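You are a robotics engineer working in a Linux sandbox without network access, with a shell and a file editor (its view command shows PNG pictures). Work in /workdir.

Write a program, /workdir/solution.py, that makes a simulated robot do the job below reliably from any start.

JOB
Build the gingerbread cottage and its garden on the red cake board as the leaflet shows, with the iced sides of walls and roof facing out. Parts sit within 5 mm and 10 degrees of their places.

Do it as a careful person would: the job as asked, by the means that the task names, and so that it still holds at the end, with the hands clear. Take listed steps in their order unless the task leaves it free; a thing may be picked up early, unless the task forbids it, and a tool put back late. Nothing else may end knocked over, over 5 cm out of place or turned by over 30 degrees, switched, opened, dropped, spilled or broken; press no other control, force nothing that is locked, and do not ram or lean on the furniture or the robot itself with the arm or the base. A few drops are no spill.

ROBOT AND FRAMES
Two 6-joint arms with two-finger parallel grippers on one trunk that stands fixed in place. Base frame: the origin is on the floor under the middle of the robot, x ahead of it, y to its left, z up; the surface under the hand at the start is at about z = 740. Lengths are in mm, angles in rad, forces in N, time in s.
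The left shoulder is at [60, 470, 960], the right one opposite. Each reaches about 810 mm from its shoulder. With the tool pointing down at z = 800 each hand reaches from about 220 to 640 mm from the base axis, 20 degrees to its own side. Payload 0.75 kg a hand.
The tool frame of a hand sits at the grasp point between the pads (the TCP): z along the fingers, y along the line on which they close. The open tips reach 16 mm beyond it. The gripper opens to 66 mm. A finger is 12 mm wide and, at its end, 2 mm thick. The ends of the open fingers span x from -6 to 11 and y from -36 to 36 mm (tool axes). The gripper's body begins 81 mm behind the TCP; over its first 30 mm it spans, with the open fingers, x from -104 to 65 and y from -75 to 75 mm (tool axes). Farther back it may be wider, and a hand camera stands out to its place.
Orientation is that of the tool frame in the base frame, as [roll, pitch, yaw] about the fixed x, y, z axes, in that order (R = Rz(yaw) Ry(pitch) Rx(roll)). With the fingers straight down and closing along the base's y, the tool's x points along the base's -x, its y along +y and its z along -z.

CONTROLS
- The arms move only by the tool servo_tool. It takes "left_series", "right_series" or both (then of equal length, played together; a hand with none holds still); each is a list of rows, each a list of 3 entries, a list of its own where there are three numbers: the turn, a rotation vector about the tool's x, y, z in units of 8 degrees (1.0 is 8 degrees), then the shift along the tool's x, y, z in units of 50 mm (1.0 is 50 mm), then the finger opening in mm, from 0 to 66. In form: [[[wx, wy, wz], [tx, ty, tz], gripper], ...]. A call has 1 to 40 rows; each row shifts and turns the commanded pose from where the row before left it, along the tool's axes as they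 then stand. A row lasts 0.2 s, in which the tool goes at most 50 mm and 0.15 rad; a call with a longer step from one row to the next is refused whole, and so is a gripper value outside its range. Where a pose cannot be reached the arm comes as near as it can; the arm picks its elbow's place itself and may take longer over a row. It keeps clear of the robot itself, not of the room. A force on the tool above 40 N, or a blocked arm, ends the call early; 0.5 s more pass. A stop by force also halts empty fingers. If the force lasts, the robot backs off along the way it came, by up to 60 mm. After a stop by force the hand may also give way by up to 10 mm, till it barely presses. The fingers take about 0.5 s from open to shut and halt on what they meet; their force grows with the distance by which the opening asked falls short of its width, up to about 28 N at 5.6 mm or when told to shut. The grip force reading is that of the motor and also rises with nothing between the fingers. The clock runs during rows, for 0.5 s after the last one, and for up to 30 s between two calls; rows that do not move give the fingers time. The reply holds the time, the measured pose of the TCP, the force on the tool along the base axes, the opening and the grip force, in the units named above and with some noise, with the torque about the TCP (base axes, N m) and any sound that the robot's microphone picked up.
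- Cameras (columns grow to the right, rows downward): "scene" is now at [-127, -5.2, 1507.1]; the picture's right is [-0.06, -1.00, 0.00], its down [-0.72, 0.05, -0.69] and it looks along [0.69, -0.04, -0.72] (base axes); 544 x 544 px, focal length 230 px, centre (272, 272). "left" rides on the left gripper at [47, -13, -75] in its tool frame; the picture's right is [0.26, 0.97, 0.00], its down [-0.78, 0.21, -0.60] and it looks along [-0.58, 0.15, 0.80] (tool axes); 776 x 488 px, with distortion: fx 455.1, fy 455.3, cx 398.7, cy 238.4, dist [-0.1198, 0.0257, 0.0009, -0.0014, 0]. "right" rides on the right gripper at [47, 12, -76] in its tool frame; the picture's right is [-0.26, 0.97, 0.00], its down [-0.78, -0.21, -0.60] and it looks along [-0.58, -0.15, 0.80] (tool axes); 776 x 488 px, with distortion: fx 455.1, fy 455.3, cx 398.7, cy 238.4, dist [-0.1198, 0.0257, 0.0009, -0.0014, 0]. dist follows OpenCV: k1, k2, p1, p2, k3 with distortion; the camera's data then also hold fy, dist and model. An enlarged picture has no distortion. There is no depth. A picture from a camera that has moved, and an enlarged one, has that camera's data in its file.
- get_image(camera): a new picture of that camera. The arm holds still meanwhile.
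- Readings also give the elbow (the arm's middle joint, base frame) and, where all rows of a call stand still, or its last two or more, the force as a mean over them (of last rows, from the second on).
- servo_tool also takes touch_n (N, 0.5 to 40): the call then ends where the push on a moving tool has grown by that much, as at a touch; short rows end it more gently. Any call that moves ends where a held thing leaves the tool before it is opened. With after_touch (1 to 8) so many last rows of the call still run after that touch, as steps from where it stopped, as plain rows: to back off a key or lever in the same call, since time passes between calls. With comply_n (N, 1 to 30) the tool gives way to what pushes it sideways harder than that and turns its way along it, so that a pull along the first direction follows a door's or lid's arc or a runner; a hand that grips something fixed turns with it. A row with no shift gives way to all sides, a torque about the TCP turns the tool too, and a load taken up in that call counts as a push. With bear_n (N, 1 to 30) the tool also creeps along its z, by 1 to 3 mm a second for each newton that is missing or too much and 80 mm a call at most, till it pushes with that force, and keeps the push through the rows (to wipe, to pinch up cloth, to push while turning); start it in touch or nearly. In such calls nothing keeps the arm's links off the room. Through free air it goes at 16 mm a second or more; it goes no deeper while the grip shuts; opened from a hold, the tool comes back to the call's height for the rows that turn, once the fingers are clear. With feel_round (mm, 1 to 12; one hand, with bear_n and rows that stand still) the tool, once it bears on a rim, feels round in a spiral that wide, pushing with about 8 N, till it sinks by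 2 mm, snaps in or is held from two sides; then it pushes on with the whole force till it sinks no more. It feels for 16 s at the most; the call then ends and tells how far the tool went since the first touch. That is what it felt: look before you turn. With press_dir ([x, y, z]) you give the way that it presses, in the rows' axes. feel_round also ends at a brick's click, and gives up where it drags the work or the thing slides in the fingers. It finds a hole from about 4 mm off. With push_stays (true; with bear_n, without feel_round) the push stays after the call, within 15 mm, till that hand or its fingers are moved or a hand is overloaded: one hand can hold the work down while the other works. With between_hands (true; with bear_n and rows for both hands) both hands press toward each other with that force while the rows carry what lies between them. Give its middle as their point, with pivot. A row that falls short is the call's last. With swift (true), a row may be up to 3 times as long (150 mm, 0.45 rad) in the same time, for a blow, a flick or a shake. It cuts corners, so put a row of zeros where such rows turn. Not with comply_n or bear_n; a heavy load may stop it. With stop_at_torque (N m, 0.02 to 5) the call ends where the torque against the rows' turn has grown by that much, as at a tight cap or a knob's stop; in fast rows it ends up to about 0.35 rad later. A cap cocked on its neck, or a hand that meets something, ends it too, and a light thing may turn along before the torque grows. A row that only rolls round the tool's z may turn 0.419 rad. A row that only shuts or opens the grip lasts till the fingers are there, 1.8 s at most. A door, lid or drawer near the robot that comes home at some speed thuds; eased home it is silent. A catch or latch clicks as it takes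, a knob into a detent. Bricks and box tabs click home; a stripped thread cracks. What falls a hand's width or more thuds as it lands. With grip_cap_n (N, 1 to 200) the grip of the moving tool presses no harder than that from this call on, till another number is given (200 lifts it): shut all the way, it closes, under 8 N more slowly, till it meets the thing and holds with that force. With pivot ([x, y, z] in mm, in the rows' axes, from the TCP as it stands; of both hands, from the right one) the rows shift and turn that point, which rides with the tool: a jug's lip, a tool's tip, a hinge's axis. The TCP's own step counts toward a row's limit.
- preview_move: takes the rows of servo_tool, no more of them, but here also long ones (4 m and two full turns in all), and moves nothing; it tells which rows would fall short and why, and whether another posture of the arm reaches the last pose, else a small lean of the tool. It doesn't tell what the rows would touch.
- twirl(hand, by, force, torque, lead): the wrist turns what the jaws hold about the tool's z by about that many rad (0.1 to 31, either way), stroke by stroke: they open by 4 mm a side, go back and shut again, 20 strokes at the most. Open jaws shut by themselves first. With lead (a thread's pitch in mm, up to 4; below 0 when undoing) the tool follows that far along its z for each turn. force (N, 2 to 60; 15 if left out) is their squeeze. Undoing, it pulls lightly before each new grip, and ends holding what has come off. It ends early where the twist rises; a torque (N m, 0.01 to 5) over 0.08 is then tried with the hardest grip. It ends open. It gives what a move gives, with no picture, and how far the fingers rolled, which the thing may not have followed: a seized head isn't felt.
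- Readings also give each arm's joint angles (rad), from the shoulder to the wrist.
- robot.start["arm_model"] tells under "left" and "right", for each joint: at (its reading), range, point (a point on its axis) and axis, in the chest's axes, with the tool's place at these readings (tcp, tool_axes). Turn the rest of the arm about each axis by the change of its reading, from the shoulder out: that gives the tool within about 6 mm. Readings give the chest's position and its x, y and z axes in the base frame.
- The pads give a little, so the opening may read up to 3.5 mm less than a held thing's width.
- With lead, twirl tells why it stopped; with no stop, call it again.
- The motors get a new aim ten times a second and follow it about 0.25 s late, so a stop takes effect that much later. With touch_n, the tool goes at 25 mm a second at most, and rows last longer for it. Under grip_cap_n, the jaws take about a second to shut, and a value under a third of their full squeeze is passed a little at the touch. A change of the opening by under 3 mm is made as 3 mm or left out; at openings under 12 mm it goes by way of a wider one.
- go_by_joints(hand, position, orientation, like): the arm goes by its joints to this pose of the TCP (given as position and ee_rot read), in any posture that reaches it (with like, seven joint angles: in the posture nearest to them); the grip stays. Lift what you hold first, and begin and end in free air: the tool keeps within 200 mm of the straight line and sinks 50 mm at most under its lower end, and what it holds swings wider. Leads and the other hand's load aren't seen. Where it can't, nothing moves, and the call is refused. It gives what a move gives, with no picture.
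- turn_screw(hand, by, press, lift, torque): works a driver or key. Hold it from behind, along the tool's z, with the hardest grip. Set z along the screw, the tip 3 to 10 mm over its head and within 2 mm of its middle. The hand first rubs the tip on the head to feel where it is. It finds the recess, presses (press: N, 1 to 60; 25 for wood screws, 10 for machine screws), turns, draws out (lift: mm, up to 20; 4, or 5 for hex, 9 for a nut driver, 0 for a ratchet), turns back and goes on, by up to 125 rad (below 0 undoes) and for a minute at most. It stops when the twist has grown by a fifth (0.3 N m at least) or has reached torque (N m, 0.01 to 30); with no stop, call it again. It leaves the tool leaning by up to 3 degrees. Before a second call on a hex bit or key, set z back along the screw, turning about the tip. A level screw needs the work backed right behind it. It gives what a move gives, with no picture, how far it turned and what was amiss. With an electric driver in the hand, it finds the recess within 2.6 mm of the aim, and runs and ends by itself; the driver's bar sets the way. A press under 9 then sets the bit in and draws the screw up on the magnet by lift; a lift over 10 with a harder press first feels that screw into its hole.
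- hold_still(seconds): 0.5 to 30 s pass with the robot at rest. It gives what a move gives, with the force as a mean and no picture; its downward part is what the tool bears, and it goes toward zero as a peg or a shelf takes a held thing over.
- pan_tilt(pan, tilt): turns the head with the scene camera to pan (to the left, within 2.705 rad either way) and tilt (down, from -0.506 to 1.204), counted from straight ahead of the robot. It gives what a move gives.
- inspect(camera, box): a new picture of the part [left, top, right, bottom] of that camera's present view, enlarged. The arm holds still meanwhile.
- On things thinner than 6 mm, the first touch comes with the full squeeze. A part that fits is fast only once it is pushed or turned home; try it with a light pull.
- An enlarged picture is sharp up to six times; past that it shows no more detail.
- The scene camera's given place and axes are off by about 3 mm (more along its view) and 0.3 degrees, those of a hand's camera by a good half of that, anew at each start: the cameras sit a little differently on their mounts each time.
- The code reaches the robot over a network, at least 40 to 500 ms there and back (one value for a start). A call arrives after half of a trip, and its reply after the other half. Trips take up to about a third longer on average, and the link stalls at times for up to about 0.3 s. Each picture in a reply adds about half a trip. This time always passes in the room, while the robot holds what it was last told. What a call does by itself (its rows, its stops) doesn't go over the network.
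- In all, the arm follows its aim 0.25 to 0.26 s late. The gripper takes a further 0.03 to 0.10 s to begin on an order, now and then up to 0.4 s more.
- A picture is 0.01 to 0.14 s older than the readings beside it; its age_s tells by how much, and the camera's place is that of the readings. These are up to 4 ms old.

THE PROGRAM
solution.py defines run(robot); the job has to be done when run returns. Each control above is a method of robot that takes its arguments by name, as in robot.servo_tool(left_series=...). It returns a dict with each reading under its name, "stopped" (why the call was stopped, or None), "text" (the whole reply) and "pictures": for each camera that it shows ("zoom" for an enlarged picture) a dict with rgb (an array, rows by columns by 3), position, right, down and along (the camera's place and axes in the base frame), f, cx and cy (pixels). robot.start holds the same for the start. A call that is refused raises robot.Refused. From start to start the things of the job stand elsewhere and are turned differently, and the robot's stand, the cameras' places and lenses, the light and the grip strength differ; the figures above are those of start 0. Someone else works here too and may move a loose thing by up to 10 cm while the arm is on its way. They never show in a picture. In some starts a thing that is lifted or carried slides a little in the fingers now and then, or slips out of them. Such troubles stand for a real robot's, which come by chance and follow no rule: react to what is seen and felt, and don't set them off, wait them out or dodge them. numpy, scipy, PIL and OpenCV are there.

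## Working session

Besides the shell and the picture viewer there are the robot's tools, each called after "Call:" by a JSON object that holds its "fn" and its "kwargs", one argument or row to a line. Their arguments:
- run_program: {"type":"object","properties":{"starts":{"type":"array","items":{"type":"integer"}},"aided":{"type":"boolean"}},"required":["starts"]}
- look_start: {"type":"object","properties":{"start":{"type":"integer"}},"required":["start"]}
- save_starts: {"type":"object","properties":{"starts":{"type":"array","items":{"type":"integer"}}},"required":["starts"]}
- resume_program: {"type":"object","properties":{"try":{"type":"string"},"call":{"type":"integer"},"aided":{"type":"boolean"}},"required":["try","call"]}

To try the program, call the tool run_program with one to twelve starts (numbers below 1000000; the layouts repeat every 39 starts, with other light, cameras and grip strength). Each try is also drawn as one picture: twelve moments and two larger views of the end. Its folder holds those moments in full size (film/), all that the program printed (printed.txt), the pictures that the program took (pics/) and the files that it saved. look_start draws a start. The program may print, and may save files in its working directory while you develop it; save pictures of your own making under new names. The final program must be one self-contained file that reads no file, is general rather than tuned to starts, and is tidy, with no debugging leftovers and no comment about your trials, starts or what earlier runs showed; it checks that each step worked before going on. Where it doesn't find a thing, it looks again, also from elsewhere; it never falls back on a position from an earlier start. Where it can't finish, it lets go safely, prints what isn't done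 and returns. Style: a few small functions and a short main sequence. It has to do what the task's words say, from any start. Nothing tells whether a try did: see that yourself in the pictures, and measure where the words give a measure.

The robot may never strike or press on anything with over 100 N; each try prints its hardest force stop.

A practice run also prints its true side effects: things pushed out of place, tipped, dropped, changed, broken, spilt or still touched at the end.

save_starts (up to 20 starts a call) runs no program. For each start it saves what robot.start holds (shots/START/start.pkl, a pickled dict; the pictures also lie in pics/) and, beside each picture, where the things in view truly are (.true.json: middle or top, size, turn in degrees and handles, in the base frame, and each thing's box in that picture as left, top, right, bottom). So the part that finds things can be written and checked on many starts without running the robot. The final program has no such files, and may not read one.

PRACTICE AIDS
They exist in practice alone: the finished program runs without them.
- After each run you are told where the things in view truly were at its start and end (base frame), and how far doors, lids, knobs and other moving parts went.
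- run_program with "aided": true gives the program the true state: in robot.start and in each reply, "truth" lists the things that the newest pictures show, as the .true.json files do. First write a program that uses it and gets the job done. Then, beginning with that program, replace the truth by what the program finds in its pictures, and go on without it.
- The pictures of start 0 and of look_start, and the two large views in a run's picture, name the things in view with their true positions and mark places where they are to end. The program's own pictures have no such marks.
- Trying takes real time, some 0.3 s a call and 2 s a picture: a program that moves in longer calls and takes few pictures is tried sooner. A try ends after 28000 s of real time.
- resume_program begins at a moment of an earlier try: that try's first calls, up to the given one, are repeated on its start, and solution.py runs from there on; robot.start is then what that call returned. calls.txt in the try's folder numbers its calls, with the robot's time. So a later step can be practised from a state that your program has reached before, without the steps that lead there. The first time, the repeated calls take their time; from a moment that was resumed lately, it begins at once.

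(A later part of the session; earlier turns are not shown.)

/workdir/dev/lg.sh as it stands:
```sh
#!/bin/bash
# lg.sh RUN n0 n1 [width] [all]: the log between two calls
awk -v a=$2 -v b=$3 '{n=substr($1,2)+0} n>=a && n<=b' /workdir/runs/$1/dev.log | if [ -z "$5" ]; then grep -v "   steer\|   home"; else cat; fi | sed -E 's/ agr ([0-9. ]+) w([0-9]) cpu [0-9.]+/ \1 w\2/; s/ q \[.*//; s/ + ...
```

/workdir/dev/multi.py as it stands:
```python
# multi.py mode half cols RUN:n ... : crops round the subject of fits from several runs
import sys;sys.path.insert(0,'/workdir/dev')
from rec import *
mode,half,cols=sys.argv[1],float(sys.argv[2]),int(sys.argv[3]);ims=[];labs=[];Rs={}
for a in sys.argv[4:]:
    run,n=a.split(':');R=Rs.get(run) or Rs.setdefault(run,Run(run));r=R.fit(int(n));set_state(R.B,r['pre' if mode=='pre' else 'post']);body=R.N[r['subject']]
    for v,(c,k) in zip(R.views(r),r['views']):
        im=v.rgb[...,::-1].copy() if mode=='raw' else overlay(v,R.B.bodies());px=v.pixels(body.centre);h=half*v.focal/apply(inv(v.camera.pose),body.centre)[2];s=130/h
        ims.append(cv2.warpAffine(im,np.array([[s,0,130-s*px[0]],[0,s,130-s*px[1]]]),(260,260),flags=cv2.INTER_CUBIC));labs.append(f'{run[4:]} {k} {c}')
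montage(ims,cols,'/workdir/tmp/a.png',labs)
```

```bash
cd /workdir && grep -H "   fit" runs/019*/dev.log runs/020*/dev.log | grep -v "gumdrop\|finger\|020_start21" | awk '{for(i=1;i<=NF;i++) if($i=="sup") s=$(i+1); for(i=1;i<=NF;i++) if($i=="agr") m=($(i+2)~/^0/); if(s<0.47 && m) print}' | sed -E 's/runs\/([^/]*)\/dev.log:\[([0-9]+) [0-9]+s\] +fit/\1 \2/; s/ cpu.*est-true/ e/; s/ +/ /g' | cut -c1-120 | awk '{k=$1" "$3; if(c[k]++<4) print}'; grep -H "SETBACK" runs/020*/dev.log | grep -v "SETBACK \(pick_up\|ease_in\|hand_over\|drag\)" | sed -E 's/runs\/([^/]*)\/dev.log:\[([0-9]+) [0-9]+s\]/\1 \2/' | cut -c1-110 | awk '{k=$1" "$4" "$5" "$6" "$7; if(c[k]++<2) print}'
```

```text
019_start0 60 board sup 0.00 agr 0.89 0.78 w1 cpu 0.8 moved [ 0. 0. 0. -0. 0. -0.] right [-0.8 -8.3 -1.1 0.1 1.3 0.1] 
019_start0 112 lollipop sup 0.46 agr 0.78 0.84 0.71 w1 e [9.5 3. 0.5] tilt 9
019_start11 56 board sup 0.37 agr 0.87 0.73 w1 cpu 0.8 moved [ 0. 0. 0. -0. -0. -0.] right [-4.3 8.6 -5.2 0.4 0.7 1. ] 
019_start17 47 board sup 0.00 agr 0.78 0.73 w1 cpu 0.6 moved [ 0. 0. 0. 0. -0. -0.] right [-2.7 1.2 -1.8 0.5 -0.2 0.1] 
019_start17 57 board sup 0.00 agr 0.91 0.86 w1 cpu 0.8 moved [ 0. 0. 0. 0. -0. -0.] right [-1.4 -2.1 -1. 0.3 -0. -0.2] 
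019_start25 46 board sup 0.00 agr 0.83 0.80 w1 cpu 0.6 moved [ 0. 0. 0. -0. -0. 0.] right [ 4.4 1.2 -1.8 0.1 0.8 0.4] 
019_start26 40 board sup 0.00 agr 0.80 0.77 w1 cpu 0.7 moved [ 0. 0. 0. -0. -0. 0.] right [ 5.6 -3.2 9.9 -0. -0.4 0. ] 
019_start34 964 board sup 0.00 agr 0.65 0.61 w1 cpu 0.6 moved [ 0. 0. 0. 0. -0. 0.] left [ 1. 3.6 -2.3 -0.6 0.2 0.7] 
019_start7 56 board sup 0.00 agr 0.73 0.80 w1 cpu 0.6 moved [ 0. 0. 0. -0. 0. 0.] right [ 0.3 -0.2 -1.5 0.4 -0.2 0. ] 
019_start9 34 board sup 0.46 agr 0.84 0.68 w1 cpu 0.7 moved [ 0. 0. 0. -0. 0. 0.] right [-7.6 7.6 -8.8 0.2 0.8 -0.7] 
019_start9 46 board sup 0.46 agr 0.88 0.75 w1 cpu 0.7 moved [ 0. 0. 0. -0. 0. 0.] right [ 0.8 3.3 -1.4 -0.3 -0. 0.2] 
019_start9 51 board sup 0.00 agr 0.79 0.79 w1 cpu 0.6 moved [ 0. 0. 0. -0. 0. 0.] right [-0.2 6.6 -4.2 -0. 0.5 -0.3] 
020_start0 55 board sup 0.00 agr 0.80 0.78 w1 cpu 0.7 moved [ 0. 0. 0. 0. -0. 0.] right [-4.7 -7.2 -5.6 1.5 2.3 1. ] 
020_start10 51 board sup 0.00 agr 0.86 0.77 w1 cpu 0.7 moved [ 0. 0. 0. -0. 0. -0.] right [-1. 1.5 -1.7 0.2 0.2 0.1] 
020_start10 390 door sup 0.46 agr 0.87 0.73 0.72 w1 e [6.4 4.8 0.9] tilt 0
020_start10 397 door sup 0.44 agr 0.83 0.72 0.69 w1 e [ 6.1 3.9 -0.3] tilt 0
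020_start10 401 door sup 0.30 agr 0.80 0.71 0.70 w1 e [ 6. 4.1 -0.8] tilt 2
020_start10 426 door sup 0.46 agr 0.80 0.80 0.74 w1 e [5.7 3.7 0.2] tilt 2
020_start10 748 tree sup 0.45 agr 0.88 0.77 w1 e [ 9. 3.8 -1.4] tilt 25
020_start10 1110 fence sup 0.41 agr 0.81 0.74 w1 e [6. 4.7 2.1] tilt 20
020_start16 731 chimney sup 0.45 agr 0.75 0.73 0.62 w1 e [-3.4 2.7 0.1] tilt 4
020_start16 735 chimney sup 0.45 agr 0.73 0.69 0.67 w1 e [-3.5 -1.3 1.7] tilt 3
020_start25 34 board sup 0.00 agr 0.81 0.81 w1 cpu 0.6 moved [0. 0. 0. 0. 0. 0.] right [ 2.7 2.5 4.2 0. -1.4 0.3] 
020_start25 746 chimney sup 0.46 agr 0.75 0.75 0.58 w1 e [ 1.9 -2. 0.9] tilt 35
020_start25 826 tree sup 0.43 agr 0.86 0.66 w1 e [ 1.6 -4.3 -0.4] tilt 25
020_start26 367 door sup 0.46 agr 0.86 0.66 0.76 w1 e [-1.9 1. 1.7] tilt 1
020_start26 380 door sup 0.28 agr 0.83 0.61 0.71 w1 e [-2.1 1.1 -0.6] tilt 1
020_start26 408 door sup 0.32 agr 0.80 0.59 0.71 w1 e [-1.8 1. -2.1] tilt 3
020_start26 430 door sup 0.41 agr 0.89 0.68 0.69 w1 e [-2. 1.6 0.7] tilt 1
020_start29 51 board sup 0.00 agr 0.85 0.71 w1 cpu 0.6 moved [ 0. 0. 0. -0. 0. 0.] right [ 3.5 4.1 2.2 0.2 -0.3 0.5] 
020_start29 569 door sup 0.42 agr 0.90 0.66 0.73 w1 e [ 5. -4.2 1.5] tilt 0
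020_start29 573 door sup 0.29 agr 0.81 0.64 0.73 w1 e [ 5.7 -4. 3.2] tilt 1
020_start29 597 door sup 0.39 agr 0.82 0.70 0.73 w1 e [ 5.8 -3.4 1.7] tilt 1
020_start3 64 board sup 0.00 agr 0.82 0.81 w1 cpu 0.8 moved [ 0. 0. 0. 0. 0. -0.] right [-2.2 -2.4 -0.2 -0.3 -0.1 -0.4] 
020_start3 1117 lollipop sup 0.24 agr 0.80 0.70 0.80 w1 e [-29. -1.3 22.6] tilt 81
020_start34 1070 chimney sup 0.46 agr 0.89 0.82 0.77 w1 e [-3.3 0.6 -0.9] tilt 3
020_start5 34 board sup 0.00 agr 0.83 0.72 w1 cpu 0.6 moved [ 0. 0. 0. -0. 0. -0.] right [ 1.4 -0.4 0.6 0.2 -0.1 0.2] 
020_start5 51 board sup 0.00 agr 0.81 0.79 w1 cpu 0.7 moved [ 0. 0. 0. -0. 0. -0.] right [-3.8 9. -8.6 2.2 0.6 1.5] 
020_start5 56 board sup 0.41 agr 0.86 0.83 w1 cpu 0.8 moved [ 0. 0. 0. -0. 0. -0.] right [ 1.9 -3.2 4.6 0. -0.5 -0.2] 
020_start5 137 side wall sup 0.40 agr 0.83 0.64 0.74 w1 e [-6.2 -4.1 0.8] tilt 1
020_start5 141 side wall sup 0.37 agr 0.82 0.63 0.73 w1 e [-5.8 -4.4 0.9] tilt 1
020_start5 148 side wall sup 0.38 agr 0.83 0.64 0.72 w1 e [-5.3 -4.4 0.4] tilt 1
020_start5 154 side wall sup 0.35 agr 0.82 0.64 0.71 w1 e [-6.2 -4.6 1. ] tilt 1
020_start5 496 door sup 0.41 agr 0.85 0.71 0.64 w1 e [-6.7 -4.8 1.2] tilt 1
020_start5 504 door sup 0.46 agr 0.86 0.70 0.64 w1 e [-6.8 -5.9 1.2] tilt 1
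020_start5 508 door sup 0.40 agr 0.83 0.68 0.66 w1 e [-6.9 -5.5 1.5] tilt 1
020_start7 56 board sup 0.00 agr 0.72 0.85 w1 cpu 0.7 moved [ 0. 0. 0. -0. -0. 0.] right [-3.1 3. -6.5 0.8 0.9 1. ] 
020_start7 552 door sup 0.45 agr 0.86 0.65 0.64 w1 e [-0.2 -3. 1.3] tilt 0
020_start7 556 door sup 0.37 agr 0.87 0.64 0.63 w1 e [-0.2 -3.2 2.5] tilt 0
020_start7 805 tree sup 0.41 agr 0.85 0.61 w1 e [-0.1 -2.5 0. ] tilt 19
020_start0 1253 SETBACK the purple gumdrop is not where it was thought to be
020_start10 402 SETBACK the door is not where it was thought to be
020_start10 1078 SETBACK too far for the right arm
020_start10 1493 SETBACK too far for the right arm
020_start10 1657 SETBACK no way to bring the tree to its place
020_start10 1658 SETBACK no way to bring the tree to its place
020_start16 258 SETBACK the side wall has caught on its way in
020_start16 1331 SETBACK the purple gumdrop is not to be found
020_start21 331 SETBACK the door is not where it was thought to be
020_start21 472 SETBACK stopped in row 4 (left hand): the held thing left the tool; the commanded pose is now 
020_start21 502 SETBACK the fingers missed the chimney
020_start21 516 SETBACK the fingers missed the chimney
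020_start21 522 SETBACK the chimney is not where it was thought to be
020_start21 526 SETBACK the chimney is not where it was thought to be
020_start21 715 SETBACK the chimney has caught on its way in
020_start24 77 SETBACK the lollipop is not to be found
020_start24 1055 SETBACK the lollipop has caught on its way in
020_start24 1444 SETBACK the purple gumdrop is not where it was thought to be
020_start24 1453 SETBACK the purple gumdrop is not where it was thought to be
020_start25 677 SETBACK no way to bring the chimney to its place
020_start25 989 SETBACK stopped in row 9 (right hand): the held thing left the tool; the commanded pose is now
020_start25 1518 SETBACK no way to bring the tree to its place
020_start26 381 SETBACK the door is not where it was thought to be
020_start26 409 SETBACK the door is not where it was thought to be
020_start26 1160 SETBACK stopped in row 2 (right hand): the force on the tool passed its limit at 40 N (the re
020_start26 1183 SETBACK stopped in row 2 (right hand): the force on the tool passed its limit at 40 N (the re
020_start26 1495 SETBACK no way to bring the tree to its place
020_start26 1496 SETBACK no way to bring the tree to its place
020_start29 117 SETBACK stopped in row 2 (right hand): the force on the tool passed its limit at 40 N (the rea
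020_start29 574 SETBACK the door is not where it was thought to be
020_start29 1249 SETBACK the lollipop has caught on its way in
020_start29 1478 SETBACK the purple gumdrop is not where it was thought to be
020_start29 1486 SETBACK the purple gumdrop is not to be found
020_start29 1811 SETBACK the purple gumdrop has caught on its way in
020_start29 1930 SETBACK let_go the left arm fell short
020_start29 1930 SETBACK the left arm fell short
020_start3 983 SETBACK stopped in row 1 (right hand): the force on the tool passed its limit at 40 N (the read
020_start3 1117 SETBACK the lollipop is not where it was thought to be
020_start3 1228 SETBACK the purple gumdrop is not where it was thought to be
020_start3 1308 SETBACK the purple gumdrop is not where it was thought to be
020_start3 1317 SETBACK no way to bring the purple gumdrop to its place
020_start3 1319 SETBACK no way to bring the purple gumdrop to its place
020_start34 95 SETBACK stopped in row 2 (right hand): the force on the tool passed its limit at 40 N (the read
020_start34 137 SETBACK stopped in row 5 (right hand): the held thing left the tool; the commanded pose is now
020_start34 166 SETBACK the fingers missed the lollipop
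020_start34 190 SETBACK the fingers missed the lollipop
020_start34 1938 SETBACK no way to bring the tree to its place
020_start34 1939 SETBACK no way to bring the tree to its place
020_start5 1319 SETBACK the purple gumdrop is not where it was thought to be
020_start5 1327 SETBACK the purple gumdrop is not to be found
020_start5 1437 SETBACK stopped in row 3 (right hand): the force on the tool passed its limit at 40 N (the rea
020_start7 1146 SETBACK let_go the right arm fell short
020_start7 1146 SETBACK the right arm fell short
```

```bash
cd /workdir && python dev/multi.py raw 35 6 020_start10:401 020_start26:380 020_start29:573 020_start5:154; cp tmp/a.png tmp/b.png;  python dev/multi.py post 35 6 020_start10:401 020_start26:380 020_start29:573 020_start5:154; python -c "
import cv2,numpy as np
cv2.imwrite('tmp/a.png',np.vstack([cv2.imread('tmp/b.png'),cv2.imread('tmp/a.png')]))"; dev/lg.sh 020_start24 40 110 150 | grep -v travel; dev/lg.sh 020_start10 1060 1080 150;  dev/lg.sh 020_start10 1485 1495 150 all
```

```text
41 fit board sup 0.68 0.95 0.74 w1 moved [0. 0. 0. 0. 0. -0.] right [11.2 -3.9 11.3 -0.9 -1.7 -3.1] 
41 identify lollipop False at [0. 0. 31.4] tilt 0 on None cpu 7.6 est-true [-341. -237. -753.6] tilt 0 gingerbread side wall
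45 fit board sup 0.85 0.91 0.72 w1 moved [-0. 0.1 0. 0. -0. 0. ] right [1.3 0.2 -0.7 1.6 -0.8 0.5] 
50 fit board sup 0.88 0.97 0.82 w1 moved [0. 0. 0. -0. -0. 0.] right [7. 2.7 7.8 -0.1 -0.4 -1.5] 
50 identify lollipop False at [0. 0. 31.4] tilt 0 on None cpu 4.5 est-true [-341. -237. -753.6] tilt 0 gingerbread side wall
54 fit board sup 0.93 0.86 0.75 w1 moved [0. 0. 0. -0. -0. 0.] left [2.5 7.3 -2.3 0.2 0.6 -0.1] 
54 identify lollipop False at [0. 0. 31.4] tilt 0 on None cpu 4.6 est-true [-341. -237. -753.6] tilt 0 gingerbread side wall
58 fit board sup 0.92 0.93 0.84 w1 moved [0. 0. 0. -0. -0. 0.] right [2.7 0.4 6.7 1. -1.9 -0.2] 
58 identify lollipop False at [0. 0. 31.4] tilt 0 on None cpu 4.8 est-true [-341. -237. -753.6] tilt 0 gingerbread side wall
62 fit rack sup 0.75 0.93 0.78 w1 moved [-0.2 -0.4 -0. 0. 0. -0.2] left [-0.8 3.8 -0.2 0.1 -0. -0.3] 
67 fit tray sup 0.81 0.90 0.83 w1 moved [0. 0. -0. -0. -0. -0.1] right [-5.2 -2.8 -1.5 -1.3 -0.1 -1.6] 
71 fit board sup 0.87 0.92 0.76 w1 moved [0. 0. 0. -0. -0. 0.] right [4.2 -1.4 -2.3 0.4 -1.9 0.8] 
71 identify lollipop False at [0. 0. 31.4] tilt 0 on None cpu 4.3 est-true [-341. -237. -753.6] tilt 0 gingerbread side wall
74 fit board sup 0.88 0.87 0.81 w1 moved [0. 0. 0. -0. -0. 0.] right [-0.5 -0.2 -0.5 0.2 0.1 -0.3] 
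74 identify lollipop False at [0. 0. 31.4] tilt 0 on None cpu 4.4 est-true [-341. -237. -753.6] tilt 0 gingerbread side wall
77 fit board sup 0.85 0.92 0.71 w1 moved [0. 0. 0. -0. -0. 0.] right [-2.1 4.2 -0.8 -0.1 -0.6 0.5] 
77 identify lollipop False at [0. 0. 31.4] tilt 0 on None cpu 6.4 est-true [-341. -237. -753.6] tilt 0 gingerbread side wall
77 SETBACK the lollipop is not to be found
78 fit fence sup 0.96 0.83 w1 moved [0.2 0. 0.1 0.1 -0.1 0.2] est-true [-7.8 3.7 0.4] tilt 0
79 fit fence sup 0.96 0.87 w1 moved [0.5 0.2 0. 0.2 0. 0.2] est-true [-7.1 3.8 0.6] tilt 0
84 fit board sup 0.73 0.82 0.83 w1 moved [0. 0. 0. -0. -0. 0.] right [-1.6 -4.9 -2.2 -1.6 0.3 -1.6] 
84 identify purple gumdrop True at [386.7 -241.6 762.3] tilt 2 on tray cpu 7.6 est-true [-7.3 3.4 0.3] tilt 0 gumdrop
89 fit board sup 0.64 0.90 0.79 w1 moved [0. 0. 0. -0. -0. 0.] right [-9.8 -11.3 5.3 0.3 -1.7 0.7] 
89 identify purple gumdrop True at [513.4 -368.2 762.9] tilt 1 on tray cpu 8.4 est-true [-42.6 -37.2 -25.1] tilt 0 tree cookie
94 fit board sup 0.73 0.78 0.80 w1 moved [0. 0. 0. -0. -0. 0.] right [3.9 -5.5 -2.3 -0.2 0.2 -0.1] 
94 identify yellow gumdrop True at [333.9 -404.2 762.9] tilt 6 on table cpu 7.1 est-true [-94.1 -19.2 -7.1] tilt 0 gingerbread fence
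99 fit board sup 0.83 0.89 0.83 w1 moved [0. 0. 0. -0. -0. 0.] right [1.2 5.5 6.7 0.9 -1. 1.1] 
99 identify yellow gumdrop True at [599. -317.3 762.6] tilt 3 on tray cpu 9.7 est-true [43. 13.7 -25.4] tilt 0 tree cookie
101 fit board sup 0.97 0.97 w1 moved [0.1 -0. -0. 0. 0. -0. ] 
101 plate board at [478.1 -31.1] off home [0. 0. -0. 0. 0. 0.]
101 drag board
105 fit board sup 0.89 0.91 0.82 w1 moved [0. -0.2 -0. -0. -0. -0. ] right [-7.8 20.1 -4.7 1.6 -2. -1.1] 
109 fit board sup 0.85 0.90 0.81 w1 moved [-0.1 0.2 0. 0. -0. 0. ] right [-0.2 -0.4 0.1 0.1 0.4 0. ] 
1065 fit fence sup 0.75 0.79 0.70 0.60 w1 moved [-0.4 -1.8 -0.4 -0.3 -0.7 -0.3] left [0.1 -0.1 0.4 0.1 -0.1 0. ] right [0.2 -1.9 -0.4 -0.5 -0.2 -0. ] 
1065 misfit h 22.4 max 22.6 aside 2.2
1070 fit fence sup 0.79 0.75 0.68 0.64 w1 moved [-0.5 0.1 -0. -0.2 -0.7 -0.3] left [-0.1 -0.2 0.2 -0. 0.1 0. ] right [0. 0.1 -0.1 0. -0.1 -0.1] right.
1070 misfit h 18.2 max 18.4 aside 0.5
1070 misfit h 18.2 max 18.4 aside 0.5
1074 fit fence sup 0.73 0.72 0.63 0.64 w1 moved [0.5 0.6 0.3 6.5 -0.7 0.3] left [-0.2 0.1 0.1 0. -0.1 -0. ] right [-0.1 0.1 0.7 0.1 -0. 0.1] right.pin
1074 misfit h 3.1 max 6.0 aside 2.8
1078 fit fence sup 0.76 0.70 0.66 0.64 w1 moved [0.5 2.1 3.3 8.5 -0.7 0.3] left [-0.2 0.1 -0.3 -0. -0. 0.1] right [-0.3 1.7 -0.1 0.5 -0. 0.3] right.pi
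1078 misfit h 3.9 max 8.1 aside 3.8
1078 SETBACK ease_in too far for the right arm
1078 SETBACK too far for the right arm
1080 fit fence sup 0.81 0.70 0.66 w1 moved [1. -0. -0.1 -0.3 -0.5 -0.1] right [0.1 0.1 0. 0. 0. -0. ] right.pinch [-0.1 0.8 -0. -0.5 -0.3 -0.2] est-tr
1080 plan fence right cost 5.0 pad [17.6 -0.8 23.3] w 6 -> pad [-0.5 0. 24.3] cpu 2.6
1485 fit yellow gumdrop sup 0.75 0.63 0.73 0.67 w1 moved [0.1 -0. -0.1 4. -3.6 1. ] left [0.1 0.1 0. 0. 0.1 0.1] right [0.1 0. -0.3 -0. 0.1 -0.1] righ
1485 misfit h 14.9 max 16.9 aside 2.7
1486 home right left [-0.4 0.6 0.2 8.1 -6.5 0.1] calls 1
1489 fit yellow gumdrop sup 0.72 0.65 0.70 0.69 w1 moved [0.2 0.3 0.3 1.6 -0.3 0. ] left [0.2 0.1 -0.2 -0. -0. -0. ] right [0.4 0.5 0.2 0.1 -0.1 0.1] 
1489 misfit h 10.0 max 12.0 aside 1.5
1490 home right left [-1.6 -2.4 -1.6 8.6 -6.1 0. ] calls 1
1493 fit yellow gumdrop sup 0.68 0.67 0.71 0.69 w1 moved [-0.2 -0.1 0.1 0.2 0.6 -0. ] left [0.3 -0.2 -0.1 -0. -0. 0. ] right [-0. 0. 0.1 -0. 0. 0.1] r
1493 misfit h 8.0 max 9.8 aside 3.8
1493 SETBACK ease_in too far for the right arm
1493 SETBACK too far for the right arm
1495 fit yellow gumdrop sup 0.63 0.66 0.70 w1 moved [-0.2 0.1 0.2 -1.6 1.3 0.6] right [-0.2 0.1 0.3 -0.1 0. 0. ] right.pinch [-0.2 0. 0.2 -0.6 2. -0.2
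1495 plan yellow gumdrop right cost 0.0 pad [0.5 -0.4 12.9] w 17.5 STOPOVER [454.8 -309.6 751.4] [-0. 0. 1.] cpu 20.0
```

View /workdir/tmp/a.png

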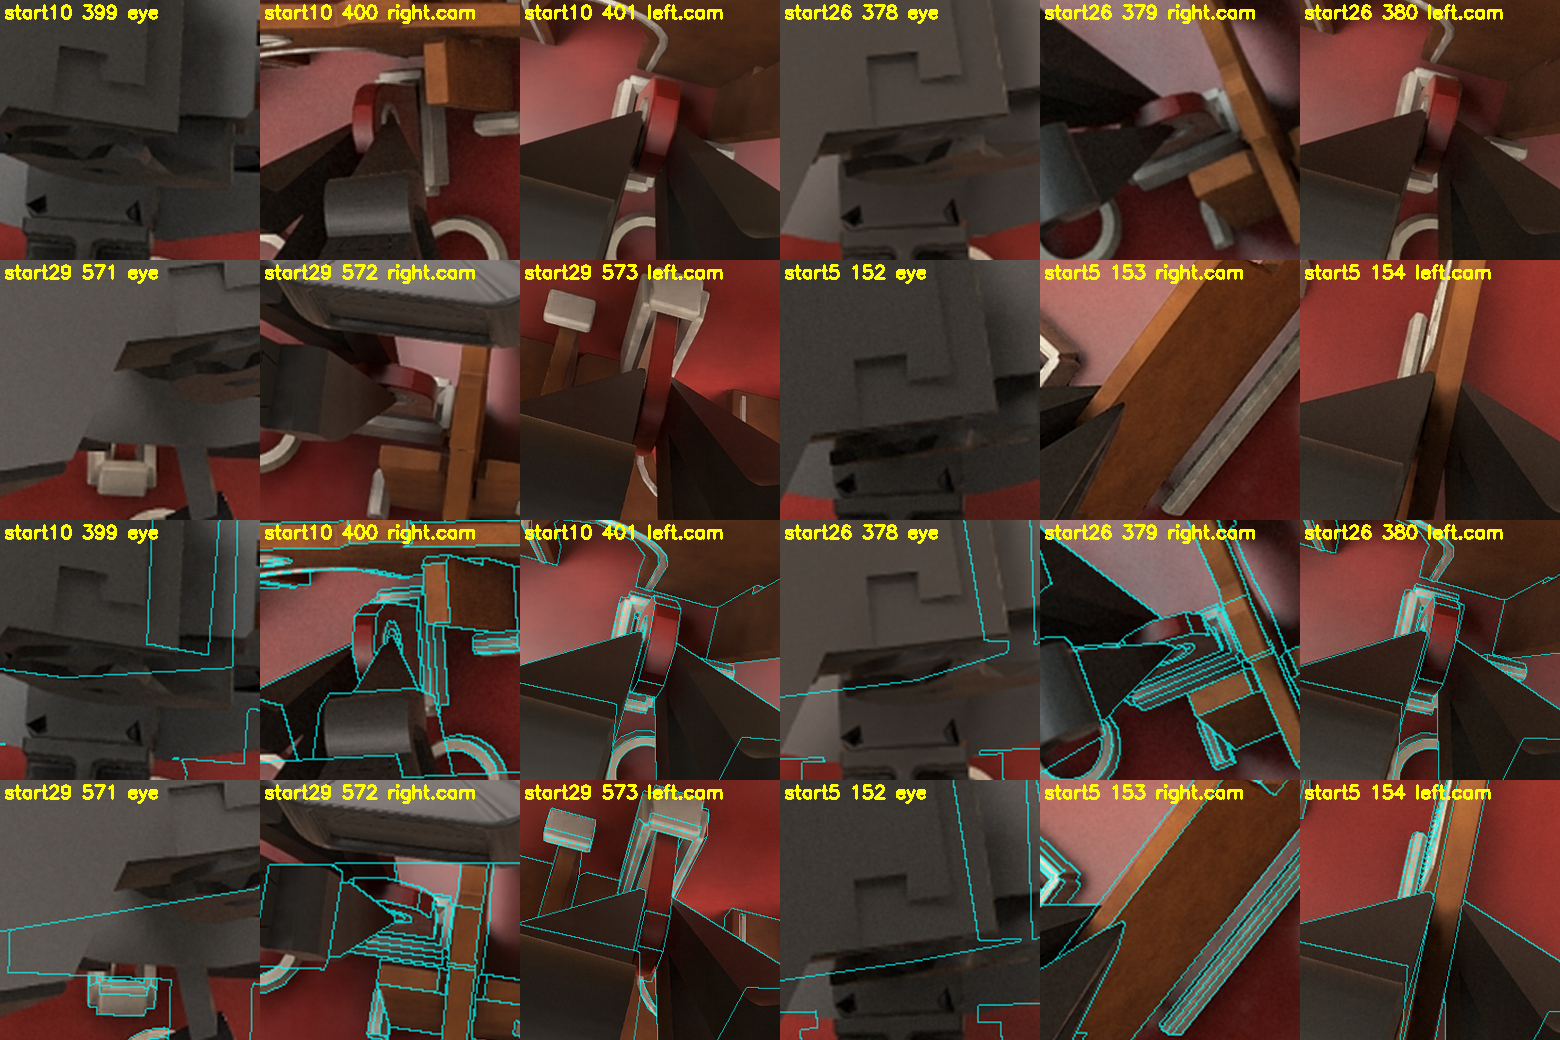

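```bash
cd /workdir && for d in runs/0{11,12,13,14,19,20}*; do awk -v d=$d '/plan /{p=$4" "$5} /pick_up|hand_over|ease_in|drag|let_go/&&!/SETBACK/{s=$3} /!!.*left the tool/{print d,$1,p,s}' $d/dev.log; done; cat dev/pt.py; cat dev/pt4.py | head -30; grep -h "=====" runs/020*/dev.log runs/019*/dev.log| tr -d '[]' | awk '$4<=10||$4==13||$4==14{n=NF; a=sqrt($n^2+$(n-1)^2+$(n-2)^2); d=sqrt($(n-3)^2+$(n-4)^2+$(n-5)^2); if(a>3||d>2.5) print $5,$6,a,d}'
```

```text
runs/012_start17 [86 side wall pick_up
runs/012_start21 [399 roof panel ease_in
runs/020_start10 [75  drag
runs/020_start21 [472 chimney left pick_up
runs/020_start25 [988 lollipop right ease_in
runs/020_start34 [137 lollipop right pick_up
runs/020_start34 [416 purple gumdrop drag
runs/020_start5 [73  drag
import sys;sys.path.insert(0,'/workdir/dev')
from lib import *
np.set_printoptions(precision=2,suppress=True,linewidth=200)
use(globals(),'abcdefg')
class R:
    Refused=KeyError
    def __init__(s,n): s.start=pickle.load(open(f'/workdir/shots/{n}/start.pkl','rb'))
LAY=pickle.load(open('/workdir/dev/layouts.pkl','rb'))
def setup(n,bx=None,rx=None,tx=None,B=None):
    B=B or Bench(R(n));L=LAY[n];b=L['board'].copy();b[:2,3]=np.round((b[:2,3]-[35,15])/50)*50+[35,15]
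    B.fixtures[1].local=b.copy();r=L['rack'].copy();t=L['tray'].copy()
    if bx: b[0,3]=min(b[0,3],bx)
    if rx: r[0,3]=min(r[0,3],rx)
    if tx: t[0,3]=min(t[0,3],tx)
    for p_,m in zip(B.plates,(b,r,t)): p_.put(m,B.table);p_.site.local=m
    def place(part,t):
        part.put(shift(*t['centre'])@turn(Z,t['yaw'])@turn(Y,t['tilt'])@shift(*-part.shape.middle),B.table)
    lol=[t for t in L['truth'] if 'lolli' in t['name']];gum=[t for t in L['truth'] if 'gum' in t['name']]
    for part,t in zip([p_ for p_ in B.parts if 'lolli' in p_.name],lol): place(part,t)
    for part,t in zip([p_ for p_ in B.parts if 'gum' in p_.name],gum): place(part,t)
    return B
def report(B,part):
    try: plan,site=B.plan(part,part.site)
    except Setback:
        return 'XX'
        pk=min(access(h,part.pose@part.turns,part.grasps,LIFT*Z,P.obstacles).min() for h in B.hands);e=min(v.min() for v in P.endings.values())
        return 'XX('+'p'*bool(pk==np.inf)+'e'*bool(e==np.inf)+')'
    return plan.hold.hand.side[0]+('>' if plan.taker else '')+(f'S{np.degrees(np.arccos(site.pose[2,2].clip(-1,1))):.0f}:' if site is not part.site else '')+f'{plan.cost:.1f}'
if __name__=='__main__':
    lim=eval(sys.argv[2])
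    for n in eval(sys.argv[1]):
        t0=time.time();B=setup(n,*lim);o=[]
        for part in B.parts:
            if part.parent: o.append(part.name.split()[0][:4]+':'+report(B,part))
            part.put(part.site.pose,B.board)
        print(n,B.board.pose[:2,3],' '.join(o),f'{time.time()-t0:.0f}s',flush=True)
# planner on the rack's parts, the rack drawn by the given amount
from pt import *
for n in eval(sys.argv[1]):
    t0=time.time();B=setup(n,440,None,None);o=[]
    for i,part in enumerate(B.parts[:8]):
        if i==2: B.rack.local=shift(-float(sys.argv[2]))@B.rack.local
        o.append(part.name.split()[0][:4]+':'+report(B,part))
        part.put(part.site.pose,B.board)
    print(n,sys.argv[2],B.rack.pose[:2,3],' '.join(o),f'{time.time()-t0:.0f}s',flush=True)
door 143s 4.53542 1.84391
roof panel 0.591608 2.63059
roof panel 0.519615 2.54755
door 116s 5.002 0.707107
roof panel 0.67082 2.8178
chimney 81s 0.519615 2.67769
roof panel 0.574456 2.77308
roof panel 0.818535 2.75862
roof panel 0.943398 2.85832
roof panel 0.519615 2.83901
fence 85s 3.60694 2.48596
roof panel 0.754983 2.60768
roof panel 0.734847 2.7313
roof panel 0.734847 2.8178
chimney 75s 2.64764 3.14643
roof panel 0.616441 2.5807
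roof panel 0.43589 3.76563
fence 61s 3.36155 2.06398
roof panel 0.9 3.37935
chimney 108s 2.15639 2.62679
fence 72s 3.04138 2.70924
fence 91s 7.78781 3.28634
fence 78s 2.14709 2.502
```

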